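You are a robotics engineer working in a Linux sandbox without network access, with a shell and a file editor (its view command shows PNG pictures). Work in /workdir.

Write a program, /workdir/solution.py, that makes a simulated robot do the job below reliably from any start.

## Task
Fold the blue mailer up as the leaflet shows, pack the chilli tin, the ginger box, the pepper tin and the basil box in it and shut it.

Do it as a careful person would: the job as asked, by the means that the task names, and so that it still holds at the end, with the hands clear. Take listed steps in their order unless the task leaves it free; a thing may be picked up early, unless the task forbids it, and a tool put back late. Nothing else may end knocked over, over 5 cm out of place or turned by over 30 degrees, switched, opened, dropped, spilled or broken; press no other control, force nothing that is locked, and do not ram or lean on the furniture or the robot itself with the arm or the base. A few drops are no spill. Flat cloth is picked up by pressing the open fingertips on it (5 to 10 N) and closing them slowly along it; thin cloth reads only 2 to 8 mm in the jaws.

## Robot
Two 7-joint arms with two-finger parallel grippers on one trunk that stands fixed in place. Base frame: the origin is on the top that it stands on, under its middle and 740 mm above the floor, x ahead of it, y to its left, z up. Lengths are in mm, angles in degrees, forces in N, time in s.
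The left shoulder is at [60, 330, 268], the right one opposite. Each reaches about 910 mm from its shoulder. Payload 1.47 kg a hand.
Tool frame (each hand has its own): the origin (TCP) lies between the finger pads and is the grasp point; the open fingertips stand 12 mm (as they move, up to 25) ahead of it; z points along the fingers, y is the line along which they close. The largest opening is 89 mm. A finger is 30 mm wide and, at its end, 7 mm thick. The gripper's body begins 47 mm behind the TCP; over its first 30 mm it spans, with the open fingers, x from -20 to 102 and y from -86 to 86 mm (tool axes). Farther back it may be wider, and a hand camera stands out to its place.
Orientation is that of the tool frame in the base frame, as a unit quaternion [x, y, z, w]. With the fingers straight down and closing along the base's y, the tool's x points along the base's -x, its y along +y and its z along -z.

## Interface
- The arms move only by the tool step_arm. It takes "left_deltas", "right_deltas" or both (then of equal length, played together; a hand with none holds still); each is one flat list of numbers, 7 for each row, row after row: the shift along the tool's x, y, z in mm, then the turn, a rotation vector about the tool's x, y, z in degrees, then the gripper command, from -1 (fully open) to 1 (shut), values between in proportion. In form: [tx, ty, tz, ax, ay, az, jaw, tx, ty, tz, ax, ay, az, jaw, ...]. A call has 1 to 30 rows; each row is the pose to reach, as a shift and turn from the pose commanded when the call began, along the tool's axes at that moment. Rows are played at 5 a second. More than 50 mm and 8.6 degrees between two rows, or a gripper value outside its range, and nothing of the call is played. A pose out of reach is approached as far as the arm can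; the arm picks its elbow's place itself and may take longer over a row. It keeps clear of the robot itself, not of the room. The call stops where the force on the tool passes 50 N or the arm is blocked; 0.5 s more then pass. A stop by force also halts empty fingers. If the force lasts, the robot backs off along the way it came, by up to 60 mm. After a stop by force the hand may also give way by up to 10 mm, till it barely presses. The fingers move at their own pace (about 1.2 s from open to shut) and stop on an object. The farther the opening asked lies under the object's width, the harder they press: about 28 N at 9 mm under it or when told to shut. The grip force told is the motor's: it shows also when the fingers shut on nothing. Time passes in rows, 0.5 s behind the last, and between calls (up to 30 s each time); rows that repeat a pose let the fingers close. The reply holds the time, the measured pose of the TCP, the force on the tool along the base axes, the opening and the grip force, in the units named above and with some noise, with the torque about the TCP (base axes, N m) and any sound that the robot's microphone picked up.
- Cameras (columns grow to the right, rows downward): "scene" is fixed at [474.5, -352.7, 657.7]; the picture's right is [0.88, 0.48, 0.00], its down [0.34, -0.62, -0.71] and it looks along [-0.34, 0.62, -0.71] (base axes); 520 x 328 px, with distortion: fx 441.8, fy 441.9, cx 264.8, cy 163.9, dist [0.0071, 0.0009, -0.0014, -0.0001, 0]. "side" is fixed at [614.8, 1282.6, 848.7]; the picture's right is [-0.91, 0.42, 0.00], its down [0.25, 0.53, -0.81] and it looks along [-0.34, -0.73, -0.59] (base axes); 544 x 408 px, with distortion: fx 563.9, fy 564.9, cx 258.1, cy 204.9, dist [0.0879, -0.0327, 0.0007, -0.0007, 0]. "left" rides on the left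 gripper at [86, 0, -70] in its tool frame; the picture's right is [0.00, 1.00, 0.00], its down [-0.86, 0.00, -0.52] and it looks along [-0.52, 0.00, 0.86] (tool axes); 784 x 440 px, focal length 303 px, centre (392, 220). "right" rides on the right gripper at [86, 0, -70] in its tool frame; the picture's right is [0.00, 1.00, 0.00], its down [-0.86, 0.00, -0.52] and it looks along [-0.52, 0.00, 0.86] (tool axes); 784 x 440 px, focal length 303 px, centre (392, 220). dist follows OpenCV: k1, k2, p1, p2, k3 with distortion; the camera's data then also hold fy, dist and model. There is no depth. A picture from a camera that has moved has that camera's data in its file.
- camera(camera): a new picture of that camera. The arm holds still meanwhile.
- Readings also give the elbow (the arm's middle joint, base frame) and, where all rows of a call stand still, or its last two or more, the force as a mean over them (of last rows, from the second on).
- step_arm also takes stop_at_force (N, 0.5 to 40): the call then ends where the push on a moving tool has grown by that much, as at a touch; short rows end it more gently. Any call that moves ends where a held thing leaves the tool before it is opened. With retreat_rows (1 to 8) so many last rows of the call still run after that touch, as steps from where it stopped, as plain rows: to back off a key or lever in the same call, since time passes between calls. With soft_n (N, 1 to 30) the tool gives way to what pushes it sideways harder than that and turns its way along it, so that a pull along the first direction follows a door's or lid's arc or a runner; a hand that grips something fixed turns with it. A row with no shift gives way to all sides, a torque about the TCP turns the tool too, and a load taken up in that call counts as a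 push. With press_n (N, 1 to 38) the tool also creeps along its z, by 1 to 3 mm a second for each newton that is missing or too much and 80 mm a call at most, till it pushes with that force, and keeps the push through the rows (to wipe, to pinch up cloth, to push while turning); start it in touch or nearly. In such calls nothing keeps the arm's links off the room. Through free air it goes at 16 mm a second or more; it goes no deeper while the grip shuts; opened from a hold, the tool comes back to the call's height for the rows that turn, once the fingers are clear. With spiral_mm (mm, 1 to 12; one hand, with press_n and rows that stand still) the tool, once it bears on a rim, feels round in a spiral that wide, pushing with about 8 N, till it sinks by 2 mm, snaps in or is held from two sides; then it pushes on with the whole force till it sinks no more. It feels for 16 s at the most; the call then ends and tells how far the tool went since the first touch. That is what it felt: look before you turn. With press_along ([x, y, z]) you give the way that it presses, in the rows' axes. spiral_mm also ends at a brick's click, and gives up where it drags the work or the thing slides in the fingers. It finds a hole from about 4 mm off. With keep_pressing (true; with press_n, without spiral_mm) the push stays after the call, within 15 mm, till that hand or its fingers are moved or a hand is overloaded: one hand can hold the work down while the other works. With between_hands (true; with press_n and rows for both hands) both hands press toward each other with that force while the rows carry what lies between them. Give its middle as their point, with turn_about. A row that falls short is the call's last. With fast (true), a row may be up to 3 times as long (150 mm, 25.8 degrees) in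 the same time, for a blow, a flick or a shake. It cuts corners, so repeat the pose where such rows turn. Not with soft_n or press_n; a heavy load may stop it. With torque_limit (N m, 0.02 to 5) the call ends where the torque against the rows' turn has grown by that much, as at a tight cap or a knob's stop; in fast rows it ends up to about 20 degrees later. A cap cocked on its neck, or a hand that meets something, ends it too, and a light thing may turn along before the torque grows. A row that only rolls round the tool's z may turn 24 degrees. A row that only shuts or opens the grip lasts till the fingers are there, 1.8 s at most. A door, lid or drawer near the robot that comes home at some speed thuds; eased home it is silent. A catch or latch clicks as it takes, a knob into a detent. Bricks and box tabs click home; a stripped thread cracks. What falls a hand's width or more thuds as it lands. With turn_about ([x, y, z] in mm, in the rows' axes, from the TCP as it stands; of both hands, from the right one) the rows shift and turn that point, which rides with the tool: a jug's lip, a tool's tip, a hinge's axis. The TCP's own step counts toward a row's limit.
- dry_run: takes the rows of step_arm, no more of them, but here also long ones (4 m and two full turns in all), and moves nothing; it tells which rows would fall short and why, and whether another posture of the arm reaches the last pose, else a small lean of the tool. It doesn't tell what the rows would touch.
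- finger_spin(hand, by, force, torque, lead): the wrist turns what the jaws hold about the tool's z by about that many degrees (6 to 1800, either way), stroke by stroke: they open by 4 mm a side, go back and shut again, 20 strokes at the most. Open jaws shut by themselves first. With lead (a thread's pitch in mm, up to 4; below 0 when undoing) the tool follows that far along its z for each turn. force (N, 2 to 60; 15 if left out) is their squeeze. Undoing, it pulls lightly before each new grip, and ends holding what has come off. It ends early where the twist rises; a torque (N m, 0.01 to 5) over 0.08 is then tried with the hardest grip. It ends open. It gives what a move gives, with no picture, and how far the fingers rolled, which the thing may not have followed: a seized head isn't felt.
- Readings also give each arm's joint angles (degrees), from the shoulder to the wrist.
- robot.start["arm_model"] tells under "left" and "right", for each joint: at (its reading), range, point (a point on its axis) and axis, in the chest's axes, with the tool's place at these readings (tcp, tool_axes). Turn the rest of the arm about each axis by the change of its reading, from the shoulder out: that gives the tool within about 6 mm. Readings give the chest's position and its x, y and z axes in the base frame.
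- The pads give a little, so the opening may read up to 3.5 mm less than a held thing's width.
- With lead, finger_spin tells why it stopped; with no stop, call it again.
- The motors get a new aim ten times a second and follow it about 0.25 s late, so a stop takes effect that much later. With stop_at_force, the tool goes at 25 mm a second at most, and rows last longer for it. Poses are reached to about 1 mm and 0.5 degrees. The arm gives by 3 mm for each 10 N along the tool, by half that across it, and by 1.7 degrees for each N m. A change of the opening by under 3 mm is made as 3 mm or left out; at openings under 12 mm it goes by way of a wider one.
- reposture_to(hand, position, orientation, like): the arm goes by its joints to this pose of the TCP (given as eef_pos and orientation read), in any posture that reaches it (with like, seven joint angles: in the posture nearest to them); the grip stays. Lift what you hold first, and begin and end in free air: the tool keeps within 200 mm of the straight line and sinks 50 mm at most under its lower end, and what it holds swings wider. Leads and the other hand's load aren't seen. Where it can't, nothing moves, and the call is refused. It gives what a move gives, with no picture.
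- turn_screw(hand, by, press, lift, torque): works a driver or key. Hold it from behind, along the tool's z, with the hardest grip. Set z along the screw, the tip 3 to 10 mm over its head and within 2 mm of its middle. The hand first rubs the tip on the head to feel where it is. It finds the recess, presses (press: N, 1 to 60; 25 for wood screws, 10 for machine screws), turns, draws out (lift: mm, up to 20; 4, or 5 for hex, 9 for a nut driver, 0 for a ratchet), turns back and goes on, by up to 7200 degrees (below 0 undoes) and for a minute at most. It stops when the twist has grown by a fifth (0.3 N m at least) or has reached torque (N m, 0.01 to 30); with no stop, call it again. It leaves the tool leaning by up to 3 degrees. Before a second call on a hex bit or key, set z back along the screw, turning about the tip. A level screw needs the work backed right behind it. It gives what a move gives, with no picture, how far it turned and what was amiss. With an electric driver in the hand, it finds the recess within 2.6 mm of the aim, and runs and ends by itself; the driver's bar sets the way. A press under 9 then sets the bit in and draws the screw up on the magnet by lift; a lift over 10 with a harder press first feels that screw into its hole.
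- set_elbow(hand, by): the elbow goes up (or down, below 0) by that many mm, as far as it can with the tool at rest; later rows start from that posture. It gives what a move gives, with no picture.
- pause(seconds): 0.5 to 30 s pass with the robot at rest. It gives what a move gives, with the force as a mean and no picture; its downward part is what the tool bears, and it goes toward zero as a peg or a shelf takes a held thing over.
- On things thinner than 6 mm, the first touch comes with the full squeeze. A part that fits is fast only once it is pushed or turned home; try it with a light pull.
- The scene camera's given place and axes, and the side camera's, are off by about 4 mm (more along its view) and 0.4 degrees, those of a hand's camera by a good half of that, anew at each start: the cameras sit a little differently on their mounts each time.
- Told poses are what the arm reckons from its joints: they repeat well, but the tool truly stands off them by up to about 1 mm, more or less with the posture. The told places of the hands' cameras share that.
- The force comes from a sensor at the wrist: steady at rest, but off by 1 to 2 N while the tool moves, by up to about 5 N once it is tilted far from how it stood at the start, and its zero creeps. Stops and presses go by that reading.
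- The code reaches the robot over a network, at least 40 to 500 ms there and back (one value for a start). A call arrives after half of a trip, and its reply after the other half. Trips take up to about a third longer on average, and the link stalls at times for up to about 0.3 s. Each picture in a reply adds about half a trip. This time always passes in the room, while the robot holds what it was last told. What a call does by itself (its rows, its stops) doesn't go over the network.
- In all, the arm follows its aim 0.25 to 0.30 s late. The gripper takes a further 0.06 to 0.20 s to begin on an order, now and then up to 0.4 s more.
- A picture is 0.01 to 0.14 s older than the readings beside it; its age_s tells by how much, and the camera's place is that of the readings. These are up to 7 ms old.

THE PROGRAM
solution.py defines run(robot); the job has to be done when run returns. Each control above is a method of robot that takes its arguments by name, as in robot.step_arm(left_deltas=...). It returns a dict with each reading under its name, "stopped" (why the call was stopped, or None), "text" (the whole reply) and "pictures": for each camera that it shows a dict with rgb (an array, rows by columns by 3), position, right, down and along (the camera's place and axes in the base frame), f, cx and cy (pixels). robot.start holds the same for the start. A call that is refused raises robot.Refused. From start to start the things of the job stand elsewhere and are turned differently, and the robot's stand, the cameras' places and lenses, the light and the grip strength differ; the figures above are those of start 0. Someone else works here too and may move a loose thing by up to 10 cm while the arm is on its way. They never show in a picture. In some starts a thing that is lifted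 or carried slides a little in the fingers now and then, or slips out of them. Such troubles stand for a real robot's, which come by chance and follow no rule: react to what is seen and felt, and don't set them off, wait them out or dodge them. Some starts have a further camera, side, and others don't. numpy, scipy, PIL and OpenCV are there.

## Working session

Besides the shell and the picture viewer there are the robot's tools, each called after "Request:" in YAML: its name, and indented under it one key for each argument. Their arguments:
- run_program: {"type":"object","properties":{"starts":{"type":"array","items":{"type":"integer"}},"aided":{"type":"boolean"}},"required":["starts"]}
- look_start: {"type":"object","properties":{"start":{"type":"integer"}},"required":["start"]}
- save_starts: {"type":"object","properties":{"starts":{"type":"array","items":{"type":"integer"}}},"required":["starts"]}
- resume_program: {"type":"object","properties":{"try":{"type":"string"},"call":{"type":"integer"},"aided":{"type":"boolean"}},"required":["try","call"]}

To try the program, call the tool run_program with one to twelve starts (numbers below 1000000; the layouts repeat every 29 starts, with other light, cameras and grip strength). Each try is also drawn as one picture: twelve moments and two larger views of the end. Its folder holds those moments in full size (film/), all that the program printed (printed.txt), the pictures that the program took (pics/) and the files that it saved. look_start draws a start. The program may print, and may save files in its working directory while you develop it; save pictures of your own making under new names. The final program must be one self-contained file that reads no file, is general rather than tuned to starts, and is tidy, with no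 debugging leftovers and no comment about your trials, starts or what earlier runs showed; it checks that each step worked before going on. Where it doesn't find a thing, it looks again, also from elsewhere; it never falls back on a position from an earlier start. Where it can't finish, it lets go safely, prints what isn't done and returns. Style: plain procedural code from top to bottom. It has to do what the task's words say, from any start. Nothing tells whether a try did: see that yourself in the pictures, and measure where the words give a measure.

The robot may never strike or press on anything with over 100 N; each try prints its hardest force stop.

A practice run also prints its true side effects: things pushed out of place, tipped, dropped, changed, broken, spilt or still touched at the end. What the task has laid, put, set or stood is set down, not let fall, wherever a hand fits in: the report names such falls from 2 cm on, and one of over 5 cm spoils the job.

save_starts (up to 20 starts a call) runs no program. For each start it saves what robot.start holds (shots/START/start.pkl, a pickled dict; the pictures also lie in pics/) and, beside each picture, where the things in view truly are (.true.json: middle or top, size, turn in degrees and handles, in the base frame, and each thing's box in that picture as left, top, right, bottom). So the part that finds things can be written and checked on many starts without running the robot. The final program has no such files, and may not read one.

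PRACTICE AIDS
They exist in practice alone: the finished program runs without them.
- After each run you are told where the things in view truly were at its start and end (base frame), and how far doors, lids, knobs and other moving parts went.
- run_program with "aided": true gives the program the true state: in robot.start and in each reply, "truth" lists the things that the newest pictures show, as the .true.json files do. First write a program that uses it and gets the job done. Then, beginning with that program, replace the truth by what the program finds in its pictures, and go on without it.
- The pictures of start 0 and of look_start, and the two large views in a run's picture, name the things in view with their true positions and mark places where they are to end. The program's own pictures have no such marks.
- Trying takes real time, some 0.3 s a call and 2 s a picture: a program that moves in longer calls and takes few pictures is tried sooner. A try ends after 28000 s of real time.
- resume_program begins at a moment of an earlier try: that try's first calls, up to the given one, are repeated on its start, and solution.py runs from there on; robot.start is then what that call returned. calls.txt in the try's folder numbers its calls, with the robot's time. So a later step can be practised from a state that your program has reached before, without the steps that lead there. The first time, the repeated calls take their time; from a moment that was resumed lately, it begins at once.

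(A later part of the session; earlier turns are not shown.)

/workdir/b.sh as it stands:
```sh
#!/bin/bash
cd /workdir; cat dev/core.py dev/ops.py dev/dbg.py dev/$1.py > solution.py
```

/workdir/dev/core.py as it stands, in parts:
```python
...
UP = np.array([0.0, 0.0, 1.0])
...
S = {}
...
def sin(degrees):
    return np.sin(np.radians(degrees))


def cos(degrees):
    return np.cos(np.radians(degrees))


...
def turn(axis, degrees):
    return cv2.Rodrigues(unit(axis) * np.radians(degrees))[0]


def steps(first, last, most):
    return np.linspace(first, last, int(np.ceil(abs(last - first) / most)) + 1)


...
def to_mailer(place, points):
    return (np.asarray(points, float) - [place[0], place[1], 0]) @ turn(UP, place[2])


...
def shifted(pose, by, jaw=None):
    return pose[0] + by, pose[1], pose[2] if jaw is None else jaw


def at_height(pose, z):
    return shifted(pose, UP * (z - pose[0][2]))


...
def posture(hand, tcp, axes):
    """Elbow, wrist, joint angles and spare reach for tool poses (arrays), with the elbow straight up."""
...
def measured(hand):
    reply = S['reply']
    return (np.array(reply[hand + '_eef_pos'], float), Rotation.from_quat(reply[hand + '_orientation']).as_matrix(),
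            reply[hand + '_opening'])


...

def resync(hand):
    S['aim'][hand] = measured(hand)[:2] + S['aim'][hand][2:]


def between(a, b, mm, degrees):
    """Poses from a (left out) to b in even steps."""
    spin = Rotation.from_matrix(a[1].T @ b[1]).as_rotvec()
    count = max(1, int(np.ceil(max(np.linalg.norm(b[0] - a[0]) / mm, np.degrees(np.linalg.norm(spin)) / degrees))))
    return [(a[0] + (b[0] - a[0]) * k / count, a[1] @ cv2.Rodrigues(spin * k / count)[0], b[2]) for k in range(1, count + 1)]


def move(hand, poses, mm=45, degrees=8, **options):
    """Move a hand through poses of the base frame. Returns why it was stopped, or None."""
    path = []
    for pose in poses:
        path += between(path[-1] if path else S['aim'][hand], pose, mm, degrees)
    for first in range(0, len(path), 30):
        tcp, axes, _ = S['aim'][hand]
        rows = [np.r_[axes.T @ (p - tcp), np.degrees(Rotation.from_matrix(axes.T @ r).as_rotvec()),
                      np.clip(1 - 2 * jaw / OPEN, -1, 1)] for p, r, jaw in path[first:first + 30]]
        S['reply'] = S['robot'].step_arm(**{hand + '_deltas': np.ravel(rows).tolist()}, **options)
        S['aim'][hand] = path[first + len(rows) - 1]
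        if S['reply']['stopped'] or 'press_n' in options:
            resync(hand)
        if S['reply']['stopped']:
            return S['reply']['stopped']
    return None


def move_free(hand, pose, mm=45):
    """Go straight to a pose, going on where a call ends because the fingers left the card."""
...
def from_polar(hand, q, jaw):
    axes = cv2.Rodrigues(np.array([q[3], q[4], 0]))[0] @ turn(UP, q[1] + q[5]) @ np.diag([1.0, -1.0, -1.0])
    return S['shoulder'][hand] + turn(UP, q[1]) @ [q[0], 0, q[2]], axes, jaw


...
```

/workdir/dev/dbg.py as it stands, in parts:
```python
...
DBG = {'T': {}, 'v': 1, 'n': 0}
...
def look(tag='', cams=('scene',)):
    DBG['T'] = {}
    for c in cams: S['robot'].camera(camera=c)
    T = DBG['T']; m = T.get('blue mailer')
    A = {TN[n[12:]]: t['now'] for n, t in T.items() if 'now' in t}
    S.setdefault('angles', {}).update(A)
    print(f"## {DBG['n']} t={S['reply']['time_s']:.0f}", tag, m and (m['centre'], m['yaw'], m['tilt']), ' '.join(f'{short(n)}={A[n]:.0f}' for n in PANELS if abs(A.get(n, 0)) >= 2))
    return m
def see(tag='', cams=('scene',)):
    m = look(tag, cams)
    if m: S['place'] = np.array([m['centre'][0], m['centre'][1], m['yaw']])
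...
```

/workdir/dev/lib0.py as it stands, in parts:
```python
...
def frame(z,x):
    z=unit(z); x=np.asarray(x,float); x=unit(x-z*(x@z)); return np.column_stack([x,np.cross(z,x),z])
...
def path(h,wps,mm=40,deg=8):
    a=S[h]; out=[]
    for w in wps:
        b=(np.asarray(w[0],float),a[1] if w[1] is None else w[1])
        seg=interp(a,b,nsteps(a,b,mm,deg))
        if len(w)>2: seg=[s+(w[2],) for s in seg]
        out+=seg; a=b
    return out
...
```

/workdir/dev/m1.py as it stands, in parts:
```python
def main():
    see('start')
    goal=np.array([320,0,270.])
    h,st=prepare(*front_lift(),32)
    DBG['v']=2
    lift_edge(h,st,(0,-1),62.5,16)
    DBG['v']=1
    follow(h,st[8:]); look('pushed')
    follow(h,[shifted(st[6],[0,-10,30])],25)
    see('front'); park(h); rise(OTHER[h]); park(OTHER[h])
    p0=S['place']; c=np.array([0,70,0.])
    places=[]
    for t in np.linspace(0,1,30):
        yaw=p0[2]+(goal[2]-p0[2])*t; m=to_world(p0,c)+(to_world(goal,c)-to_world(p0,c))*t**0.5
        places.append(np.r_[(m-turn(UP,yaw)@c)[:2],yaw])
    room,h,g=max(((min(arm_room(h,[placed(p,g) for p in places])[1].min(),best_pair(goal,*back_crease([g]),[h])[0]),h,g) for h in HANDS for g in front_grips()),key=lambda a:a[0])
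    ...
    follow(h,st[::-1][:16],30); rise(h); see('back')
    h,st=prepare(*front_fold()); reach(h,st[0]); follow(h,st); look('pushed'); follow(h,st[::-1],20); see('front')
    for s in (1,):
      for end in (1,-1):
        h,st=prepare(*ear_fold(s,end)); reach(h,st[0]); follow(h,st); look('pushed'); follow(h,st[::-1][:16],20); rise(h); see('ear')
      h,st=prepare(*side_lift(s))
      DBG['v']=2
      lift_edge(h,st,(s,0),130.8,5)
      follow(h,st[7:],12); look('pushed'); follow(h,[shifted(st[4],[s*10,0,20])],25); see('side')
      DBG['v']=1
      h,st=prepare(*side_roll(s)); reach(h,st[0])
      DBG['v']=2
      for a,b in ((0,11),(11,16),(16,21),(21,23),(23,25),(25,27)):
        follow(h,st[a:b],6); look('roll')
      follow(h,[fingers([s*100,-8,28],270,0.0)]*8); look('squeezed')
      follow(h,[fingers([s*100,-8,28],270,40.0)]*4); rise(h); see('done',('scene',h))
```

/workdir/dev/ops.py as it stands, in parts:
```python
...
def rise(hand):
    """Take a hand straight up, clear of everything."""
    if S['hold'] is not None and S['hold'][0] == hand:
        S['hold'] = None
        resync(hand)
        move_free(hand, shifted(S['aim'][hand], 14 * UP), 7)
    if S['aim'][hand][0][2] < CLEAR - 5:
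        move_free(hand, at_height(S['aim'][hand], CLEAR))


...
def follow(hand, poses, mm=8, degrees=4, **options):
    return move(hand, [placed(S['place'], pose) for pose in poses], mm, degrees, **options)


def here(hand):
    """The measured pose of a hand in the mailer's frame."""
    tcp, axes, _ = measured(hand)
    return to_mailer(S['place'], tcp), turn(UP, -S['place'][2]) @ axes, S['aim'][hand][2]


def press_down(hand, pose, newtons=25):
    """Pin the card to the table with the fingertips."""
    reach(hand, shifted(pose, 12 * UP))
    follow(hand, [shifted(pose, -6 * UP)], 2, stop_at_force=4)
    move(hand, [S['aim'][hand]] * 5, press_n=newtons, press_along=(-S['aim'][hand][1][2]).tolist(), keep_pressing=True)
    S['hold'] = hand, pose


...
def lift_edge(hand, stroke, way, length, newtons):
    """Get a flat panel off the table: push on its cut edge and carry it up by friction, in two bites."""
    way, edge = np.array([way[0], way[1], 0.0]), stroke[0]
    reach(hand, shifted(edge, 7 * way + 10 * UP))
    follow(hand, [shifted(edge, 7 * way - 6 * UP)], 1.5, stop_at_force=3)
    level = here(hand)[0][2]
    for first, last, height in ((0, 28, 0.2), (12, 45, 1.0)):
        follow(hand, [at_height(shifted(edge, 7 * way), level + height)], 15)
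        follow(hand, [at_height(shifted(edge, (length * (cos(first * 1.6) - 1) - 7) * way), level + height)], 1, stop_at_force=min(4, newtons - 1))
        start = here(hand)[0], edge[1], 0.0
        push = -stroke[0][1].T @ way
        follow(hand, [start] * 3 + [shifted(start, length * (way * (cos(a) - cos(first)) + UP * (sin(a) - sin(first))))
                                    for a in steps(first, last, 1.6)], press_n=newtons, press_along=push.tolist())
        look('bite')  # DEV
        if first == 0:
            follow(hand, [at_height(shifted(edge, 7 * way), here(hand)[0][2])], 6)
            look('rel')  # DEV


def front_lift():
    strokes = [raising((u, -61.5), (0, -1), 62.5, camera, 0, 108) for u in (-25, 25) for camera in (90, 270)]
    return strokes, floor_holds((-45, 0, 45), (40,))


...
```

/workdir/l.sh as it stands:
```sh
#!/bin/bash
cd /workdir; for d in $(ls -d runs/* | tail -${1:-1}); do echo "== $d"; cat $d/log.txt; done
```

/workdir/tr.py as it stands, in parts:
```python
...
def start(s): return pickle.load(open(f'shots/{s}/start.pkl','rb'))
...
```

```bash
cd /workdir && ./l.sh
```

```text
== runs/014_start2
## 1 t=0 start ([296.0, 37.0, 2.0], 117.0, 0) 
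   plan 23 left [  25. -139.   25.] -90 hold [-45.  40.  28.] 0
  #8 t=15 l tip [  26.  -145.6  274.5] F [ 0.  -0.4 -0.1] oF [-5.8 10.  31.2] op 0.0  
  #9 t=17 l tip [  23.4 -145.5   10.4] F [-0.1 -0.4 -0.3] oF [-5.7 10.1 31. ] op 0.0  
  #10 t=20 l tip [  23.2 -146.6   -0.7] F [-0.1 -0.3  0. ] oF [-5.7  9.7 30.6] op 0.0 stopped in row 9 (left hand): force; the commanded pose now lies on the row's line, as far along as th 
  #11 t=21 l tip [  24.4 -145.1   -0.5] F [ 0.  -0.8  0. ] oF [-5.5  9.4 30.6] op 0.0  
  #12 t=24 l tip [  24.5 -140.6    0.5] F [ 0.5 -1.2 -0.2] oF [-5.2  9.3 30.4] op 0.0 stopped in row 10 (left hand): force; the commanded pose now lies on the row's line, as far along as t 
  #13 t=29 l tip [  25.9 -131.1   31.7] F [  3.9 -13.4   3. ] oF [-5.1 10.2 30.8] op 0.0  
## 14 t=29 bite ([295.0, 38.0, 2.0], 117.0, 0) front=31
  #15 t=30 l tip [  23.8 -136.9   28.7] F [ 0.2 -0.2  0.8] oF [-5.1  9.9 30.5] op 0.0  
## 16 t=30 rel ([295.0, 38.0, 2.0], 118.0, 0) front=10
  #17 t=32 l tip [  23.  -137.6    1.8] F [-0.6  0.2  2.5] oF [-0.3  1.3  2.7] op 0.0 stopped in row 3 (left hand): the force on the tool passed its limit at 50 N (the readings are from after the stop); the commanded pose is now the mea 
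  #18 t=35 l tip [  25.  -130.1    2. ] F [ 0.8 -0.4  5.2] oF [-0.1 -0.2  0.7] op 0.0 stopped in row 10 (left hand): force; the commanded pose now lies on the row's line, as far along as t 
  #19 t=40 l tip [ 24.3 -34.1  31. ] F [ 0.2 -0.5  0.2] oF [-0.3  0.   0.4] op 0.0  
## 20 t=40 bite ([293.0, 36.0, 2.0], 118.0, 0) front=6
## 22 t=46 pushed ([293.0, 36.0, 2.0], 118.0, 0) front=6
## 24 t=47 front ([293.0, 36.0, 2.0], 118.0, 0) front=6
Traceback (most recent call last):
  File "solution.py", line 523, in run
    main()
    ~~~~^^
  File "solution.py", line 535, in main
    see('front'); park(h); rise(OTHER[h]); park(OTHER[h])
                  ~~~~^^^
  File "solution.py", line 342, in park
    travel(hand, from_polar(hand, [360, side * 10, q[2], 0, 0, np.clip(q[5], -110, 110)], S['aim'][hand][2]))
                 ~~~~~~~~~~^^^^^^^^^^^^^^^^^^^^^^^^^^^^^^^^^^^^^^^^^^^^^^^^^^^^^^^^^^^^^^^^^^^^^^^^^^^^^^^^^
  File "solution.py", line 259, in from_polar
    axes = cv2.Rodrigues(np.array([q[3], q[4], 0]))[0] @ turn(UP, q[1] + q[5]) @ np.diag([1.0, -1.0, -1.0])
           ~~~~~~~~~~~~~^^^^^^^^^^^^^^^^^^^^^^^^^^^
cv2.error: OpenCV(4.12.0) /io/opencv/modules/calib3d/src/calibration_base.cpp:151: error: (-210:Unsupported format or combination of formats) The matrices must have 32f or 64f data type in function 'Rodrigues'

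end 25 49.4 [-22.6, -22.5, 45.1, 120.2, 16.3, 76.4, 43.6] [38.2, 7.7, 15.7, 147.7, -5.2, 24.9, -58.8]
```

```bash
cd /workdir && sed -n 8,20p runs/014_start2/calls.txt | cut -c1-600; cat > dev/m2.py <<'E'
def main():
    see('start'); DBG['v']=2
    print(S['robot'].r.start['text'])
    h='left'
    print(here(h))
    for k in range(4):
        move(h,[shifted(S['aim'][h],turn(UP,S['place'][2])@[0,-5,0])]); print(here(h)[1][:,2]*57.3)
    print(S['reply']['text'])
    follow(h,[at_height(here(h),20)],1.5,stop_at_force=3)
    print(S['reply']['text'])
    for k in range(3):
        move(h,[shifted(S['aim'][h],[0,0,3])]); print(here(h)[1][:,2]*57.3)
    for d in ([0,0,20],[3,0,0],[3,0,0],[3,0,0],[-3,0,0],[-3,0,0],[-3,0,0],[0,3,0],[0,3,0],[0,-3,0],[0,-3,0],[30,0,0],[-30,0,0]):
        move(h,[shifted(S['aim'][h],d)]); print(d,measured(h)[0]-S['aim'][h][0])
        move(h,[S['aim'][h]]*5); print('   ',measured(h)[0]-S['aim'][h][0])
        DBG['v']=1
    rise(h)
    p=from_polar(h,np.array([360,10,40,0,0,0.]),0)
    j=posture(h,p[0][None],p[1][None])[2][0]
    t=S['reply']['time_s']; print(S['reply']['left_joint angles'])
    r=S['robot'].reposture_to(hand=h,position=p[0].tolist(),orientation=Rotation.from_matrix(p[1]).as_quat().tolist(),like=j.tolist()); print(t,p[0],j,r['text'])
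E
./b.sh m2
```

```text
8 15.4 s step_arm
9 17.4 s step_arm
10 20.0 s step_arm
11 20.9 s step_arm
12 23.5 s step_arm
13 28.6 s step_arm
14 28.8 s camera
15 30.2 s step_arm
16 30.4 s camera
17 31.9 s step_arm
18 34.6 s step_arm
19 40.4 s step_arm
20 40.5 s camera
```

Request:
resume_program:
  try: "014_start2"
  call: 13
  aided: true

```text
start 2: the program ran to its end; ended at 77 s after 37 calls; force stops 0; side effects: parcel is still touched; picture: runs/015_start2/film.png
truly, at the start (base frame, mm): blue mailer middle [296.0, 37.0, 2.0], turned 117.0 degrees; chilli tin middle [126.0, 580.0, 15.0], turned -92.0 degrees; blue mailer inside top [292.0, 35.0, 3.0], turned 117.0 degrees; ginger box middle [206.0, 577.0, 15.0], turned -92.0 degrees; pepper tin middle [286.0, 575.0, 15.0], turned -92.0 degrees; basil box middle [366.0, 572.0, 15.0], turned -92.0 degrees; blue checked towel middle [-26.0, 793.0, 16.0], its own corners [[108.0, 782.0, 1.0], [63.0, 856.0, 5.0], [-166.0, 781.0, 3.0], [-64.0, 656.0, 1.0]], 30% lying open; blue mailer left front ear middle [435.0, -35.0, 2.0], turned to -0.0 degrees (shut 90.0, open 0.0); blue mailer front wall middle [378.0, 79.0, 2.0], turned to 0.0 degrees (shut 90.0, open 0.0); blue mailer left outer wall middle [357.0, -84.0, 2.0], turned to 0.0 degrees (shut 90.0, open 0.0); green napkin middle [253.0, 786.0, 18.0], its own corners [[283.0, 770.0, 1.0], [293.0, 891.0, 10.0], [157.0, 781.0, 51.0], [183.0, 709.0, 1.0]], 30% lying open; blue mailer left wall top middle [373.0, -115.0, 2.0], turned to 0.0 degrees (shut 90.0, open 0.0); blue mailer left inner wall middle [388.0, -145.0, 2.0], turned to 0.0 degrees (shut 90.0, open 0.0); blue mailer right front ear middle [320.0, 192.0, 2.0], turned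 to -0.0 degrees (shut 90.0, open 0.0); white parts tray middle [246.0, 576.0, 6.0], turned -92.0 degrees; blue mailer left back ear middle [272.0, -118.0, 2.0], turned to 0.0 degrees (shut 90.0, open 0.0)
truly, at the end (base frame, mm): blue mailer middle [297.0, 40.0, 2.0], turned 118.0 degrees; chilli tin middle [126.0, 580.0, 15.0], turned -92.0 degrees; blue mailer inside top [293.0, 38.0, 3.0], turned 118.0 degrees; ginger box middle [206.0, 577.0, 15.0], turned -92.0 degrees; pepper tin middle [286.0, 575.0, 15.0], turned -92.0 degrees; basil box middle [366.0, 572.0, 15.0], turned -92.0 degrees; blue mailer back wall middle [214.0, -4.0, 2.0], turned to 0.0 degrees (shut 90.0, open 0.0); blue mailer left back ear middle [274.0, -116.0, 2.0], turned to 0.0 degrees (shut 90.0, open 0.0); blue mailer left outer wall middle [359.0, -80.0, 2.0], turned to 0.0 degrees (shut 90.0, open 0.0); blue mailer left wall top middle [375.0, -111.0, 2.0], turned to -0.0 degrees (shut 90.0, open 0.0); blue mailer front wall middle [378.0, 82.0, 8.0], turned to 12.5 degrees (shut 90.0, open 0.0); blue mailer lid middle [133.0, -46.0, 2.0], turned to -0.0 degrees (shut 90.0, open 0.0); blue mailer left front ear middle [436.0, -31.0, 8.0], turned to 0.0 degrees (shut 90.0, open 0.0); blue mailer left lid wing middle [186.0, -149.0, 2.0], turned to 0.0 degrees (shut 90.0, open 0.0); blue mailer left inner wall middle [391.0, -141.0, 2.0], turned to -0.0 degrees (shut 90.0, open 0.0); blue mailer right back ear middle [156.0, 110.0, 2.0], turned to 0.0 degrees (shut 90.0, open 0.0)
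truly, parts that move: blue mailer left front ear turns from 90 (shut) to 0 (open) degrees: -0 at the start, -0 to -0 on the way, 0 at the end; blue mailer front wall turns from 90 (shut) to 0 (open) degrees: 0 at the start, 0 to 30.8 on the way, 12.5 at the end; blue mailer left outer wall turns from 90 (shut) to 0 (open) degrees: 0 at the start, 0 to 0 on the way, 0 at the end; blue mailer left wall top turns from 90 (shut) to 0 (open) degrees: 0 at the start, 0 to 0 on the way, -0 at the end; blue mailer left inner wall turns from 90 (shut) to 0 (open) degrees: 0 at the start, 0 to 0 on the way, -0 at the end; blue mailer right front ear turns from 90 (shut) to 0 (open) degrees: -0 at the start, -0 to -0 on the way, -0 at the end; blue mailer left back ear turns from 90 (shut) to 0 (open) degrees: 0 at the start, 0 to 0 on the way, 0 at the end; blue mailer back wall turns from 90 (shut) to 0 (open) degrees: -0 at the start, -0 to -0 on the way, 0 at the end
```

```bash
cd /workdir && ./l.sh
```

```text
== runs/015_start2
## 1 t=29 start ([295.0, 38.0, 2.0], 117.0, 0) front=31
time_s: 28.6
left_eef_pos: [400.9, 119.4, 56.7]
left_orientation: [0.972, 0.236, 0.006, -0.002]
left_contact_force: [10.2, 9.6, 3.0]
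left_torque: [0.2, -0.24, -0.05]
left_opening: 0.0
left_grip_force: 21.7
left_joint angles: [-26.0, 9.7, 56.5, 143.1, -16.5, 32.2, 71.4]
left_elbow: [148.8, 325.0, 551.9]
right_eef_pos: [280.5, -19.9, 26.9]
right_orientation: [0.52, 0.854, 0.0, 0.001]
right_contact_force: [-6.8, -9.2, 30.8]
right_still pressing with: 32
right_torque: [-0.18, 0.15, 0.12]
right_opening: 0.0
right_grip_force: 21.8
right_joint angles: [38.2, 7.8, 15.6, 147.7, -5.2, 24.9, -58.9]
right_elbow: [122.0, -263.0, 552.0]
left joints allow a turn about the tool's z of: [280.0, -110.0]
chest position: [-0.0, 0.0, 267.9]
chest axes: [[1.0, 0.0, 0.0003], [0.0, 1.0, 0.0], [-0.0003, 0.0, 1.0]]
head pan, tilt: [40.6, 56.6]
(array([  24.5, -131.3,   56.7]), array([[ 0., -1.,  0.],
       [-1., -0., -0.],
       [ 0., -0., -1.]]), 0.0)
  #2 t=30 l tip [  24.4 -132.5   29.9] F [ 2.1 -7.6  0.3] oF [-4.8  9.7 30.1] op 0.0  
[  0.1  -0.2 -57.3]
  #3 t=31 l tip [  23.1 -132.8   28.8] F [0.2 0.1 0.3] oF [-4.8  9.7 30.8] op 0.0  
[  0.1   0.1 -57.3]
  #4 t=32 l tip [  23.4 -138.1   28.9] F [ 0.5 -0.1  0.4] oF [-4.7  9.5 30.6] op 0.0  
[  0.2   0.2 -57.3]
  #5 t=32 l tip [  23.  -142.7   28.6] F [ 0.7 -0.1  0.4] oF [-4.9  9.7 30.3] op 0.0  
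[  0.1   0.2 -57.3]
time_s: 32.5
left_eef_pos: [411.8, 123.3, 53.6]
left_orientation: [0.973, 0.232, -0.002, 0.0]
left_contact_force: [-0.2, 0.7, 0.4]
left_torque: [-0.09, -0.03, 0.0]
left_opening: 0.0
left_grip_force: 23.3
left_joint angles: [-25.5, 12.5, 54.5, 141.0, -18.5, 33.1, 70.7]
left_elbow: [161.9, 332.2, 548.0]
right_eef_pos: [280.5, -19.8, 26.9]
right_orientation: [0.52, 0.854, 0.001, 0.002]
right_contact_force: [-6.4, -8.8, 30.3]
right_still pressing with: 32
right_torque: [-0.15, 0.17, 0.08]
right_opening: 0.0
right_grip_force: 21.6
right_joint angles: [38.2, 7.8, 15.6, 147.7, -5.2, 24.8, -58.8]
right_elbow: [122.0, -263.0, 552.0]
left joints allow a turn about the tool's z of: [280.0, -110.0]
chest position: [-0.0, 0.0, 267.9]
chest axes: [[1.0, 0.0, 0.0003], [0.0, 1.0, 0.0], [-0.0003, 0.0, 1.0]]
head pan, tilt: [40.6, 56.6]
  #6 t=36 l tip [  22.3 -139.1   10.7] F [ 0.2 -1.1  0.2] oF [-4.5  9.4 30.3] op 0.0 stopped in row 15 (left hand): force; the commanded pose now lies on the row's line, as far along as t 
time_s: 36.2
left_eef_pos: [409.0, 121.2, 35.7]
left_orientation: [0.973, 0.231, -0.005, 0.002]
left_contact_force: [0.9, 0.7, 0.2]
left_torque: [-0.05, 0.0, 0.01]
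left_opening: 0.0
left_grip_force: 21.9
left_joint angles: [-22.2, 16.0, 50.5, 141.2, -23.4, 30.9, 74.4]
left_elbow: [180.1, 334.9, 540.1]
right_eef_pos: [280.7, -19.6, 26.9]
right_orientation: [0.52, 0.854, 0.001, 0.002]
right_contact_force: [-6.3, -8.3, 30.3]
right_still pressing with: 32
right_torque: [-0.2, 0.17, 0.06]
right_opening: 0.0
right_grip_force: 21.8
right_joint angles: [38.3, 7.8, 15.6, 147.7, -5.3, 24.8, -58.8]
right_elbow: [122.1, -263.0, 551.0]
left joints allow a turn about the tool's z of: [280.0, -110.0]
chest position: [-0.0, 0.0, 267.9]
chest axes: [[1.0, 0.0, 0.0003], [0.0, 1.0, 0.0], [-0.0003, 0.0, 1.0]]
head pan, tilt: [40.6, 56.6]
stopped in row 15 (left hand): the force on the tool changed by as much as was asked; the commanded pose now lies on the row's line, as far along as the tool got
  #7 t=37 l tip [  22.2 -138.6   14.3] F [ 0.6 -1.7  0.4] oF [-4.6  9.4 30.2] op 0.0  
[ -0.1   0.5 -57.3]
  #8 t=38 l tip [  22.3 -138.2   16.9] F [-0.1 -0.4  0.1] oF [-4.6  9.3 29.9] op 0.0  
[ -0.1   0.6 -57.3]
  #9 t=39 l tip [  22.3 -138.6   20.2] F [ 0.3 -0.4  0.6] oF [-4.4  9.1 30.3] op 0.0  
[ -0.1   0.6 -57.3]
  #10 t=40 l tip [  22.8 -138.    39.9] F [ 0.4 -0.9  0.6] oF [-4.2 10.  32.3] op 0.0  
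[0, 0, 20] [-1.2 -0.1  0.2]
  #11 t=42 l tip [  22.6 -138.1   39.9] F [ 0.5 -0.6  0.5] oF [-4.3 10.3 32.8] op 0.0  
    [-1.  -0.2  0.2]
[3, 0, 0] [-0.8 -0.3  0.2]
    [-0.9 -0.3  0.2]
[3, 0, 0] [-1.3 -0.5  0. ]
    [-0.8  0.   0. ]
[3, 0, 0] [-0.8  0.   0.4]
    [-0.7  0.1  0.5]
[-3, 0, 0] [-0.5  0.4  0.5]
    [-0.5  0.2  0.6]
[-3, 0, 0] [-0.2  0.6  0.7]
    [-0.4  0.5  0.5]
[-3, 0, 0] [-0.3 -0.2  0.8]
    [-0.2 -0.1  0.9]
[0, 3, 0] [-0.8 -0.4  0.8]
    [-0.9 -0.4  0.7]
[0, 3, 0] [-0.7 -0.4  0.8]
    [-0.6 -0.3  0.8]
[0, -3, 0] [-0.6 -0.1  0.8]
    [-0.7 -0.2  0.9]
[0, -3, 0] [-0.7 -0.5  0.8]
    [-0.8 -0.3  0.7]
[30, 0, 0] [-0.4 -0.5  0.1]
    [-0.3 -0.6  0.4]
[-30, 0, 0] [-0.2  0.4  0.6]
    [-0.4 -0.5  1. ]
[-26.5, -22.6, 48.4, 119.1, 17.6, 77.2, 42.2]
74.5 [414.5 392.5 307.9] [-10.  -23.2   0.  126.5   0.   76.7  -0. ] time_s: 76.5
left_eef_pos: [414.5, 392.5, 308.2]
left_orientation: [0.996, 0.089, 0.0, 0.0]
left_contact_force: [0.1, 0.4, 0.7]
left_torque: [-0.05, 0.0, -0.01]
left_opening: 0.0
left_grip_force: 23.1
left_joint angles: [-10.0, -23.1, -0.1, 126.4, 0.0, 76.8, 0.1]
left_elbow: [-5.8, 318.9, 557.9]
right_eef_pos: [281.9, -18.3, 26.8]
right_orientation: [0.521, 0.854, 0.003, 0.002]
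right_contact_force: [-5.5, -6.3, 30.8]
right_still pressing with: 32
right_torque: [-0.15, 0.11, 0.01]
right_opening: 0.0
right_grip_force: 21.5
right_joint angles: [38.3, 7.9, 15.5, 147.5, -5.5, 24.5, -58.5]
right_elbow: [122.1, -263.0, 551.0]
chest position: [-0.0, 0.0, 267.9]
chest axes: [[1.0, 0.0001, 0.0003], [-0.0001, 1.0, 0.0], [-0.0003, 0.0, 1.0]]
head pan, tilt: [40.6, 56.6]
end 37 74.5 [-26.5, -22.6, 48.4, 119.1, 17.6, 77.2, 42.2] [38.3, 7.9, 15.6, 147.5, -5.5, 24.5, -58.5]
```

```bash
cd /workdir && python - <<'E'
s=open('dev/core.py').read()
s=s.replace("""def resync(hand):
    S['aim'][hand] = measured(hand)[:2] + S['aim'][hand][2:]
""","""def resync(hand):
    \"\"\"In free air, take the measured pose for the commanded one where the two have come apart.\"\"\"
    (tcp, axes, jaw), (true_tcp, true_axes, _) = S['aim'][hand], measured(hand)
    if np.linalg.norm(true_tcp - tcp) > 1.4:
        tcp = true_tcp
    if np.degrees(Rotation.from_matrix(axes.T @ true_axes).magnitude()) > 0.7:
        axes = true_axes
    S['aim'][hand] = tcp, axes, jaw
""")
s=s.replace("""        S['aim'][hand] = path[first + len(rows) - 1]
        if S['reply']['stopped'] or 'press_n' in options:
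            resync(hand)
        if S['reply']['stopped']:
            return S['reply']['stopped']
""","""        stopped, played = S['reply']['stopped'], [S['aim'][hand]] + path[first:first + 30]
        S['aim'][hand] = played[-1]
        if stopped:
            now = measured(hand)
            line = [pose for a, b in zip(played, played[1:]) for pose in between(a, b, 0.3, 0.5)]
            nearest = min(line, key=lambda pose: np.linalg.norm(pose[0] - now[0]) + 30 * np.linalg.norm(pose[1] - now[1]))
            S['aim'][hand] = nearest if "row's line" in stopped else now[:2] + nearest[2:]
            return stopped
""")
s=s.replace("np.array([q[3], q[4], 0])","np.array([q[3], q[4], 0.0])")
open('dev/core.py','w').write(s)
s=open('dev/ops.py').read()
a=s.index("    level = here(hand)"); b=s.index("def front_lift")
s=s[:a]+'''    level = here(hand)[0][2]
    for first, last, height in ((0, 28, 0.2), (12, 42, 1.5)):
        follow(hand, [at_height(shifted(edge, 7 * way), level + height)], 15)
        follow(hand, [at_height(shifted(edge, (length * (cos(first * 1.6) - 1) - 7) * way), level + height)], 1, stop_at_force=min(4, newtons - 1))
        start = aimed(hand)
        push = -stroke[0][1].T @ way
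        follow(hand, [start] * 3 + [shifted(start, length * (way * (cos(a) - cos(first)) + UP * (sin(a) - sin(first))))
                                    for a in steps(first, last, 1.6)], press_n=newtons, press_along=push.tolist())
        look('bite')  # DEV
        follow(hand, [shifted(aimed(hand), (length * (1 - cos(last)) + newtons + 4) * way)], 8)
        resync(hand)
        follow(hand, [at_height(shifted(edge, 7 * way), aimed(hand)[0][2])], 15)
        look('rel')  # DEV


'''+s[b:]
s=s.replace('''def press_down(''','''def aimed(hand):
    """The commanded pose of a hand in the mailer's frame."""
    tcp, axes, jaw = S['aim'][hand]
    return to_mailer(S['place'], tcp), turn(UP, -S['place'][2]) @ axes, jaw


def press_down(''')
s=s.replace("""        S['hold'] = None
        resync(hand)
        move_free(hand, shifted(S['aim'][hand], 14 * UP), 7)
""","""        S['hold'] = None
        move_free(hand, shifted(S['aim'][hand], 22 * UP), 7)
        resync(hand)
""")
open('dev/ops.py','w').write(s)
s=open('dev/m1.py').read()
s=s.replace("follow(h,st[8:])","follow(h,st[3:])").replace("follow(h,st[7:],12)","follow(h,st[2:],12)")
open('dev/m1.py','w').write(s)
E
./b.sh m1
```

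```text
(no output)
```

Request:
run_program:
  starts: [2]
  aided: true

```text
start 2: the program ran to its end; ended at 341 s after 152 calls; force stops 1, the hardest at 50 N; side effects: parcel is still touched; picture: runs/016_start2/film.png
truly, at the start (base frame, mm): blue mailer middle [296.0, 37.0, 2.0], turned 117.0 degrees; chilli tin middle [126.0, 580.0, 15.0], turned -92.0 degrees; blue mailer inside top [292.0, 35.0, 3.0], turned 117.0 degrees; ginger box middle [206.0, 577.0, 15.0], turned -92.0 degrees; pepper tin middle [286.0, 575.0, 15.0], turned -92.0 degrees; basil box middle [366.0, 572.0, 15.0], turned -92.0 degrees; blue checked towel middle [-26.0, 793.0, 16.0], its own corners [[108.0, 782.0, 1.0], [63.0, 856.0, 5.0], [-166.0, 781.0, 3.0], [-64.0, 656.0, 1.0]], 30% lying open; blue mailer left front ear middle [435.0, -35.0, 2.0], turned to -0.0 degrees (shut 90.0, open 0.0); blue mailer front wall middle [378.0, 79.0, 2.0], turned to 0.0 degrees (shut 90.0, open 0.0); blue mailer left outer wall middle [357.0, -84.0, 2.0], turned to 0.0 degrees (shut 90.0, open 0.0); green napkin middle [253.0, 786.0, 18.0], its own corners [[283.0, 770.0, 1.0], [293.0, 891.0, 10.0], [157.0, 781.0, 51.0], [183.0, 709.0, 1.0]], 30% lying open; blue mailer left wall top middle [373.0, -115.0, 2.0], turned to 0.0 degrees (shut 90.0, open 0.0); blue mailer left inner wall middle [388.0, -145.0, 2.0], turned to 0.0 degrees (shut 90.0, open 0.0); blue mailer right front ear middle [320.0, 192.0, 2.0], turned to -0.0 degrees (shut 90.0, open 0.0); white parts tray middle [246.0, 576.0, 6.0], turned -92.0 degrees; blue mailer left back ear middle [272.0, -118.0, 2.0], turned to 0.0 degrees (shut 90.0, open 0.0)
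truly, at the end (base frame, mm): blue mailer middle [394.0, 43.0, 2.0], turned -73.0 degrees; chilli tin middle [126.0, 580.0, 15.0], turned -92.0 degrees; blue mailer inside top [398.0, 44.0, 3.0], turned -73.0 degrees; ginger box middle [206.0, 577.0, 15.0], turned -92.0 degrees; pepper tin middle [286.0, 575.0, 15.0], turned -92.0 degrees; basil box middle [366.0, 572.0, 15.0], turned -92.0 degrees; blue mailer front wall middle [325.0, 22.0, 31.0], turned to 69.9 degrees (shut 90.0, open 0.0); blue mailer left front ear middle [287.0, 143.0, 30.0], turned to -0.1 degrees (shut 90.0, open 0.0); blue mailer left outer wall middle [354.0, 172.0, 2.0], turned to 0.0 degrees (shut 90.0, open 0.0); blue mailer back wall middle [478.0, 69.0, 20.0], turned to 34.6 degrees (shut 90.0, open 0.0); blue mailer left wall top middle [343.0, 205.0, 2.0], turned to -0.3 degrees (shut 90.0, open 0.0); blue mailer right front ear middle [364.0, -100.0, 30.0], turned to 1.2 degrees (shut 90.0, open 0.0); blue mailer left back ear middle [439.0, 190.0, 18.0], turned to -0.8 degrees (shut 90.0, open 0.0); blue mailer right outer wall middle [434.0, -86.0, 2.0], turned to 0.6 degrees (shut 90.0, open 0.0); blue mailer right back ear middle [499.0, -46.0, 37.0], turned to 54.6 degrees (shut 90.0, open 0.0); blue mailer left inner wall middle [333.0, 238.0, 2.0], turned to 0.3 degrees (shut 90.0, open 0.0)
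truly, parts that move: blue mailer left front ear turns from 90 (shut) to 0 (open) degrees: -0 at the start, -0.1 to -0 on the way, -0.1 at the end; blue mailer front wall turns from 90 (shut) to 0 (open) degrees: 0 at the start, 0 to 133.9 on the way, 69.9 at the end; blue mailer left outer wall turns from 90 (shut) to 0 (open) degrees: 0 at the start, 0 to 0.3 on the way, 0 at the end; blue mailer left wall top turns from 90 (shut) to 0 (open) degrees: 0 at the start, -0.5 to 0 on the way, -0.3 at the end; blue mailer left inner wall turns from 90 (shut) to 0 (open) degrees: 0 at the start, -0.4 to 0.5 on the way, 0.3 at the end; blue mailer right front ear turns from 90 (shut) to 0 (open) degrees: -0 at the start, -0 to 1.4 on the way, 1.2 at the end; blue mailer left back ear turns from 90 (shut) to 0 (open) degrees: 0 at the start, -2.9 to 0.1 on the way, -0.8 at the end; blue mailer back wall turns from 90 (shut) to 0 (open) degrees: -0 at the start, -0 to 96.5 on the way, 34.6 at the end
```

```bash
cd /workdir && ./l.sh | sed 's/; the commanded pose.*//'
```

```text
== runs/016_start2
## 1 t=0 start ([296.0, 37.0, 2.0], 117.0, 0) 
   plan 23 left [  25. -139.   25.] -90 hold [-45.  40.  28.] 0
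  #8 t=16 l tip [  25.4 -146.2  274.7] F [ 0.6 -0.2  0.3] oF [-5.7 10.6 32.5] op 0.0  
  #9 t=19 l tip [  25.5 -146.     9.6] F [ 0.4 -0.2  0.3] oF [-5.6 10.1 32.3] op 0.0  
  #10 t=21 l tip [  25.6 -145.4   -0.5] F [-0.2 -0.7  0.1] oF [-5.6  9.9 31.9] op 0.0 stopped in row 9 (left hand): force
  #11 t=22 l tip [  25.4 -145.4   -0.4] F [-0.3 -0.6  0.3] oF [-5.3  9.6 32. ] op 0.0  
  #12 t=25 l tip [  25.  -140.9    0.5] F [-0.1 -1.5 -0.1] oF [-5.2  9.8 31.8] op 0.0 stopped in row 10 (left hand): force
  #13 t=30 l tip [  26.2 -131.6   31.8] F [  5.1 -14.6   3.3] oF [-5.1  9.9 32. ] op 0.0  
## 14 t=30 bite ([296.0, 38.0, 2.0], 117.0, 0) front=30
  #15 t=31 l tip [  25.6 -150.3   29.1] F [ 0.2 -0.5  0.4] oF [-4.9 10.1 31.8] op 0.0  
  #16 t=32 l tip [  24.5 -146.2   29.3] F [ 0.3 -0.7  0.3] oF [-4.9  9.9 31.9] op 0.0  
## 17 t=32 rel ([296.0, 38.0, 2.0], 117.0, 0) front=10
  #18 t=34 l tip [  24.8 -145.4    0.2] F [ 0.2 -0.5  0.2] oF [-4.7  9.5 31.7] op 0.0  
  #19 t=37 l tip [  24.5 -139.6    1.6] F [ 0.2 -1.4  0. ] oF [-4.6  9.7 31.5] op 0.0 stopped in row 11 (left hand): force
  #20 t=42 l tip [  24.7 -124.8   32.7] F [  3.4 -13.8   5.9] oF [-4.7  9.6 31.3] op 0.0  
## 21 t=42 bite ([296.0, 39.0, 2.0], 117.0, 0) front=42
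  #22 t=44 l tip [  24.3 -152.7   29.3] F [ 0.1 -0.7  0.2] oF [-4.7  9.5 31.6] op 0.0  
  #23 t=45 l tip [  24.8 -145.7   29.7] F [-0.  -0.7  0.6] oF [-4.3  9.2 31.4] op 0.0  
## 24 t=45 rel ([296.0, 39.0, 2.0], 117.0, 0) front=18
## 26 t=50 pushed ([296.0, 39.0, 2.0], 117.0, 0) front=106
## 28 t=51 front ([296.0, 39.0, 2.0], 117.0, 0) front=53
carry 31.25278960439571 left [-70.  -61.5  55.2]
## 37 t=71 gripped ([273.0, 25.0, 2.0], 116.0, 0) front=62
## 40 t=78 carried ([324.0, 0.0, 2.0], -90.0, 0) front=89
  #45 t=94 l tip [-68.6  23.  161.1] F [ 2.4  1.2 -8.4] oF [ 1.8 -3.1 20.6] op 3.3  
## 46 t=94 lifted ([367.0, 2.0, 66.0], -91.0, 69) front=20 back=65 lid=4
## 50 t=100 released ([385.0, 0.0, 78.0], -90.0, 54) front=34 back=29
## 52 t=104 down ([328.0, -1.0, 5.0], -90.0, 3) front=86 back=26
## 55 t=109 let go ([352.0, -2.0, 28.0], -91.0, 25) front=50
   plan 47 right [ 50.  298.7  84.6] 90 hold [-214.    0.   28.] 180
  #62 t=130 r tip [ 51.9  24.8 203.2] F [-0.2  0.6  0.4] oF [-4.7 -7.3 25.6] op 0.0  
  #63 t=134 r tip [  52.2 -106.6  100.7] F [-0.   1.2  1.2] oF [-4.5 -6.5 25.7] op 0.0  
## 64 t=134 back pushed ([345.0, -2.0, 2.0], -91.0, 0) front=50 lid=19 flap=2 lbe=-3
## 67 t=140 back ([345.0, -2.0, 2.0], -91.0, 0) back=69 lid=6
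   plan 25 left [ -75.  -131.4   38.5] -90 hold [60. -3. 28.] -90
## 80 t=178 pushed ([348.0, -1.0, 2.0], -92.0, 0) front=134 back=68
## 82 t=183 front ([348.0, -1.0, 2.0], -92.0, 0) front=70 back=68 lid=6
   plan 12 right [164.9 102.   43.7] 0 hold [-60.  -3.  28.] -90
## 95 t=220 pushed ([348.0, -2.0, 2.0], -92.0, 0) front=70 back=64 rbe=134
  #97 t=226 r tip [148.4  58.9  28.4] F [0.  1.5 2. ] oF [-1.5 -0.8  2.9] op 0.0 stopped in row 2 (left hand): the force on the tool passed its limit at 50 N (the readings are from after the stop)
## 98 t=226 ear ([350.0, 2.0, 2.0], -91.0, 0) front=70 back=28 rbe=54
   plan 12 right [ 150.1 -105.    47. ] -90 hold [-60.  -3.  28.] -90
## 104 t=245 pushed ([394.0, 22.0, 2.0], -74.0, 0) front=74 back=33
## 107 t=251 ear ([398.0, 21.0, 2.0], -72.0, 0) front=70 back=34 rbe=54
   plan 49 right [249.   0.  25.] 0 hold [-60.  -3.  28.] -90
  #108 t=258 r tip [243.8  -7.4 276.1] F [ 0.  -0.3  0. ] oF [-0.6  1.   1.3] op 0.0  
  #109 t=259 r tip [255.4  -0.2 275.7] F [ 0.1 -0.3  0. ] oF [-0.4  0.8  1.1] op 0.0  
  #110 t=261 r tip [255.7   0.6  11.6] F [0.3 0.3 0.1] oF [-0.5  0.6  1.3] op 0.0  
  #111 t=264 r tip [256.4   0.4  -0.6] F [ 0.2 -0.2  0.4] oF [-0.4  1.   0.1] op 0.0 stopped in row 10 (right hand): force
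  #112 t=265 r tip [256.5   0.5  -0.6] F [ 0.2 -0.1  0.1] oF [-0.3  0.8  0.3] op 0.0  
  #113 t=268 r tip [242.4   0.3  -0.7] F [ 0.4 -0.2 -0.3] oF [-0.1  0.9 -0.1] op 0.0  
  #114 t=273 r tip [187.1   0.6  61. ] F [ 0.4 -0.  -0.2] oF [-0.6  0.8  0.3] op 0.0  
## 115 t=273 bite ([395.0, 36.0, 2.0], -72.0, 0) front=70 back=34 rbe=54
  #116 t=275 r tip [211.8   0.4  60.1] F [ 0.2 -0.2  0. ] oF [-0.3  0.9  0. ] op 0.0  
  #117 t=276 r tip [255.5  -0.1  61. ] F [ 0.6 -0.1 -0.3] oF [-0.   1.2  0.3] op 0.0  
## 118 t=276 rel ([395.0, 36.0, 2.0], -72.0, 0) front=70 back=34
  #119 t=278 r tip [255.2  -0.3   1.4] F [ 0.1 -0.  -0.3] oF [-0.4  0.9  0.3] op 0.0  
  #120 t=283 r tip [234.5   0.6   1.3] F [ 0.4 -0.  -0.5] oF [-0.2  0.9  0. ] op 0.0  
  #121 t=288 r tip [162.    0.5  61.4] F [ 0.2 -0.3 -0.3] oF [-0.4  1.   0.3] op 0.0  
## 122 t=288 bite ([394.0, 43.0, 2.0], -73.0, 0) front=70 back=35 rbe=55
  #123 t=291 r tip [204.7   0.6  62.4] F [ 0.2 -0.3 -0.2] oF [-0.4  0.9  0.1] op 0.0  
  #124 t=292 r tip [256.   -0.6  62.3] F [ 0.3 -0.4 -0.4] oF [-0.3  0.9 -0.1] op 0.0  
## 125 t=292 rel ([394.0, 43.0, 2.0], -73.0, 0) front=70 back=35
  #126 t=299 r tip [142.4  -0.5 105.2] F [ 0.3  0.  -0.4] oF [0. 1. 0.] op 0.0  
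## 127 t=299 pushed ([394.0, 43.0, 2.0], -73.0, 0) front=70 back=35 rbe=55
  #128 t=301 r tip [249.2  -0.5  46.3] F [ 0.3 -0.2  0. ] oF [-0.4  0.7 -0.1] op 0.0  
## 129 t=301 side ([394.0, 43.0, 2.0], -73.0, 0) front=70 back=35
   plan -6 right [257.1  -8.   67.1] -90 hold [-60.  -3.  28.] -90
  #134 t=321 r tip [148.1  -8.7 108.1] F [ 0.5 -0.3  0.1] oF [-0.5  0.8  0.2] op 50.7  
  #135 t=322 r tip [144.1  -8.3 108.2] F [ 0.7 -0.2 -0.3] oF [-0.3  0.8  0.2] op 50.7  
## 136 t=322 roll ([394.0, 43.0, 2.0], -73.0, 0) front=70 back=35 rbe=55
  #137 t=324 r tip [105.3  -8.6  96.3] F [ 0.2 -0.1  0. ] oF [-0.2  0.6 -0.1] op 50.7  
## 138 t=324 roll ([394.0, 43.0, 2.0], -73.0, 0) front=70 back=35 rbe=55
  #139 t=328 r tip [86.5 -8.6 64.9] F [ 0.4 -0.2 -0.2] oF [-0.1  0.7 -0.1] op 50.7  
## 140 t=328 roll ([394.0, 43.0, 2.0], -73.0, 0) front=70 back=35 rbe=55
  #141 t=330 r tip [82.8 -9.4 47. ] F [ 0.4 -0.2 -0.2] oF [-0.3  0.8  0. ] op 45.9  
## 142 t=330 roll ([394.0, 43.0, 2.0], -73.0, 0) front=70 back=35 rbe=55
  #143 t=332 r tip [88.5 -9.  32.3] F [ 0.2 -0.2 -0.2] oF [-0.5  0.9  0.1] op 35.9  
## 144 t=332 roll ([394.0, 43.0, 2.0], -73.0, 0) front=70 back=35 rbe=55
  #145 t=333 r tip [95.9 -8.7 26.8] F [ 0.4 -0.2 -0.3] oF [-0.5  0.6 -0.1] op 20.0  
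## 146 t=333 roll ([394.0, 43.0, 2.0], -73.0, 0) front=70 back=35 rbe=55
  #147 t=335 r tip [99.8 -8.5 27.3] F [ 0.1 -0.3 -0.2] oF [-0.   0.6  0. ] op 0.0  
## 148 t=335 squeezed ([394.0, 43.0, 2.0], -73.0, 0) front=70 back=35 rbe=55
  #149 t=338 r tip [99.8 -8.5 27.4] F [ 0.  -0.5 -0.1] oF [-0.6  0.6  0. ] op 40.0  
  #150 t=340 r tip [ 99.7  -9.  274.3] F [ 0.3  0.  -0.4] oF [-0.2  0.6  0.2] op 40.0  
## 152 t=340 done ([394.0, 43.0, 2.0], -73.0, 0) front=70 back=35 rbe=55
end 152 339.9 [53.8, 9.8, -10.2, 144.3, 4.1, 26.0, -141.9] [114.7, -19.2, -67.4, 111.4, -18.3, 76.8, -144.3]
```

View /workdir/runs/016_start2/film.png

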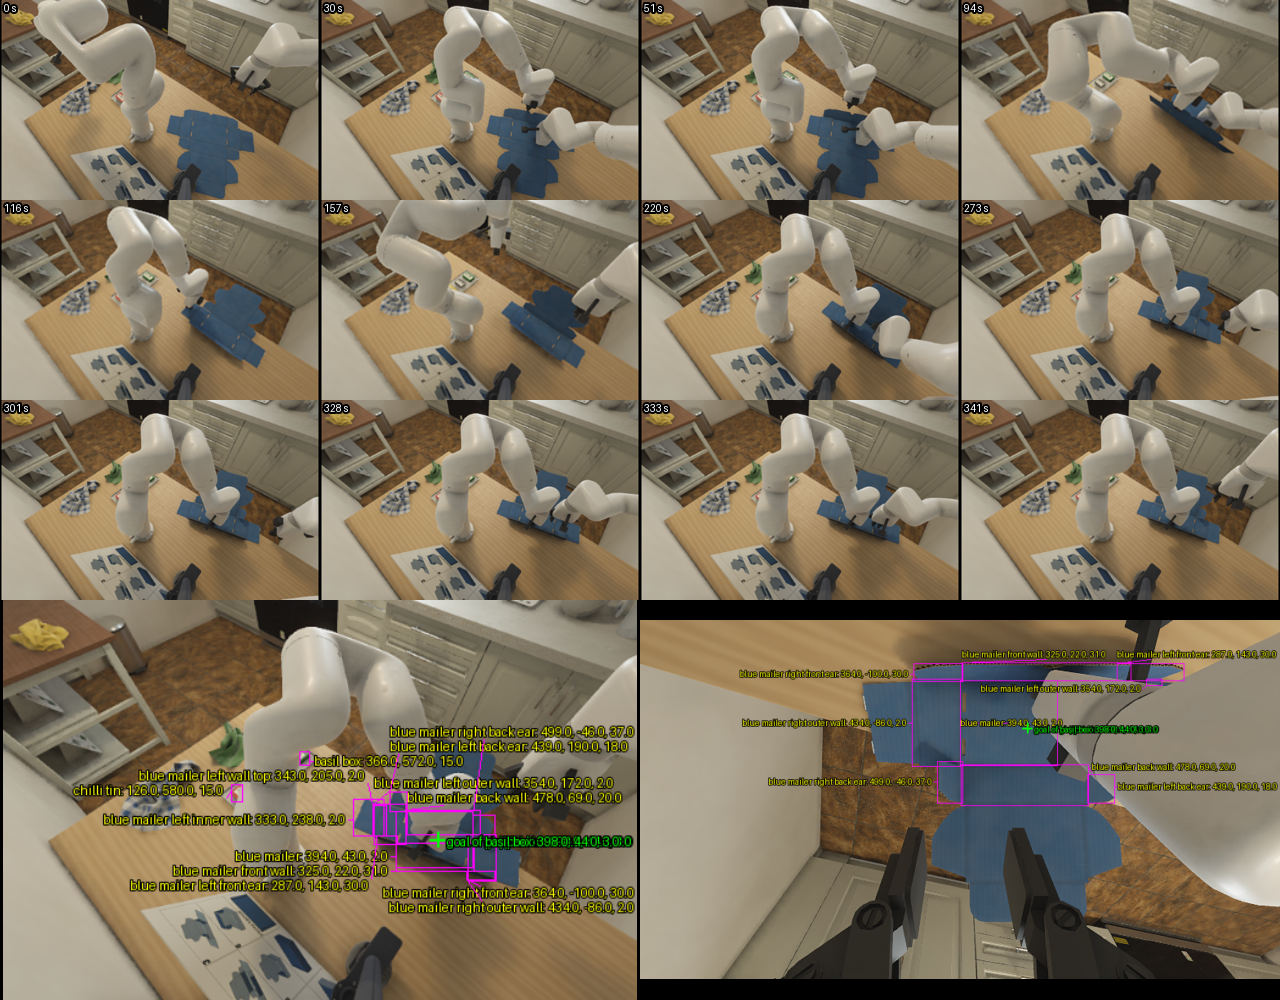

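```bash
cd /workdir && cat > m.py <<'E'
import sys,cv2,glob,numpy as np
d=sorted(glob.glob('runs/'+sys.argv[1]+'*'))[-1]; ims=[]
for n in sys.argv[2:]:
    f=sorted(glob.glob(f'{d}/pics/{int(n):03d}_*.png'))[0]; im=cv2.imread(f); im=cv2.resize(im,(520,328) if im.shape[1]<600 else (584,328),interpolation=cv2.INTER_AREA)[:,-552:][:,:520].copy(); cv2.putText(im,n,(5,20),0,.6,(0,255,255),2); ims.append(im)
c=2 if len(ims)<5 else 3
while len(ims)%c: ims.append(ims[0]*0)
cv2.imwrite('/tmp/m.png',np.vstack([np.hstack(ims[i:i+c]) for i in range(0,len(ims),c)]))
E
python m.py 016 37 50 55 64 95 98
```

```text
Traceback (most recent call last):
  File "/workdir/m.py", line 4, in <module>
    f=sorted(glob.glob(f'{d}/pics/{int(n):03d}_*.png'))[0]; im=cv2.imread(f); im=cv2.resize(im,(520,328) if im.shape[1]<600 else (584,328),interpolation=cv2.INTER_AREA)[:,-552:][:,:520].copy(); cv2.putText(im,n,(5,20),0,.6,(0,255,255),2); ims.append(im)
      ~~~~~~~~~~~~~~~~~~~~~~~~~~~~~~~~~~~~~~~~~~~~~~~~~^^^
IndexError: list index out of range
```

View /tmp/m.png

```text
The path /tmp/m.png does not exist. Please provide a valid path.
```

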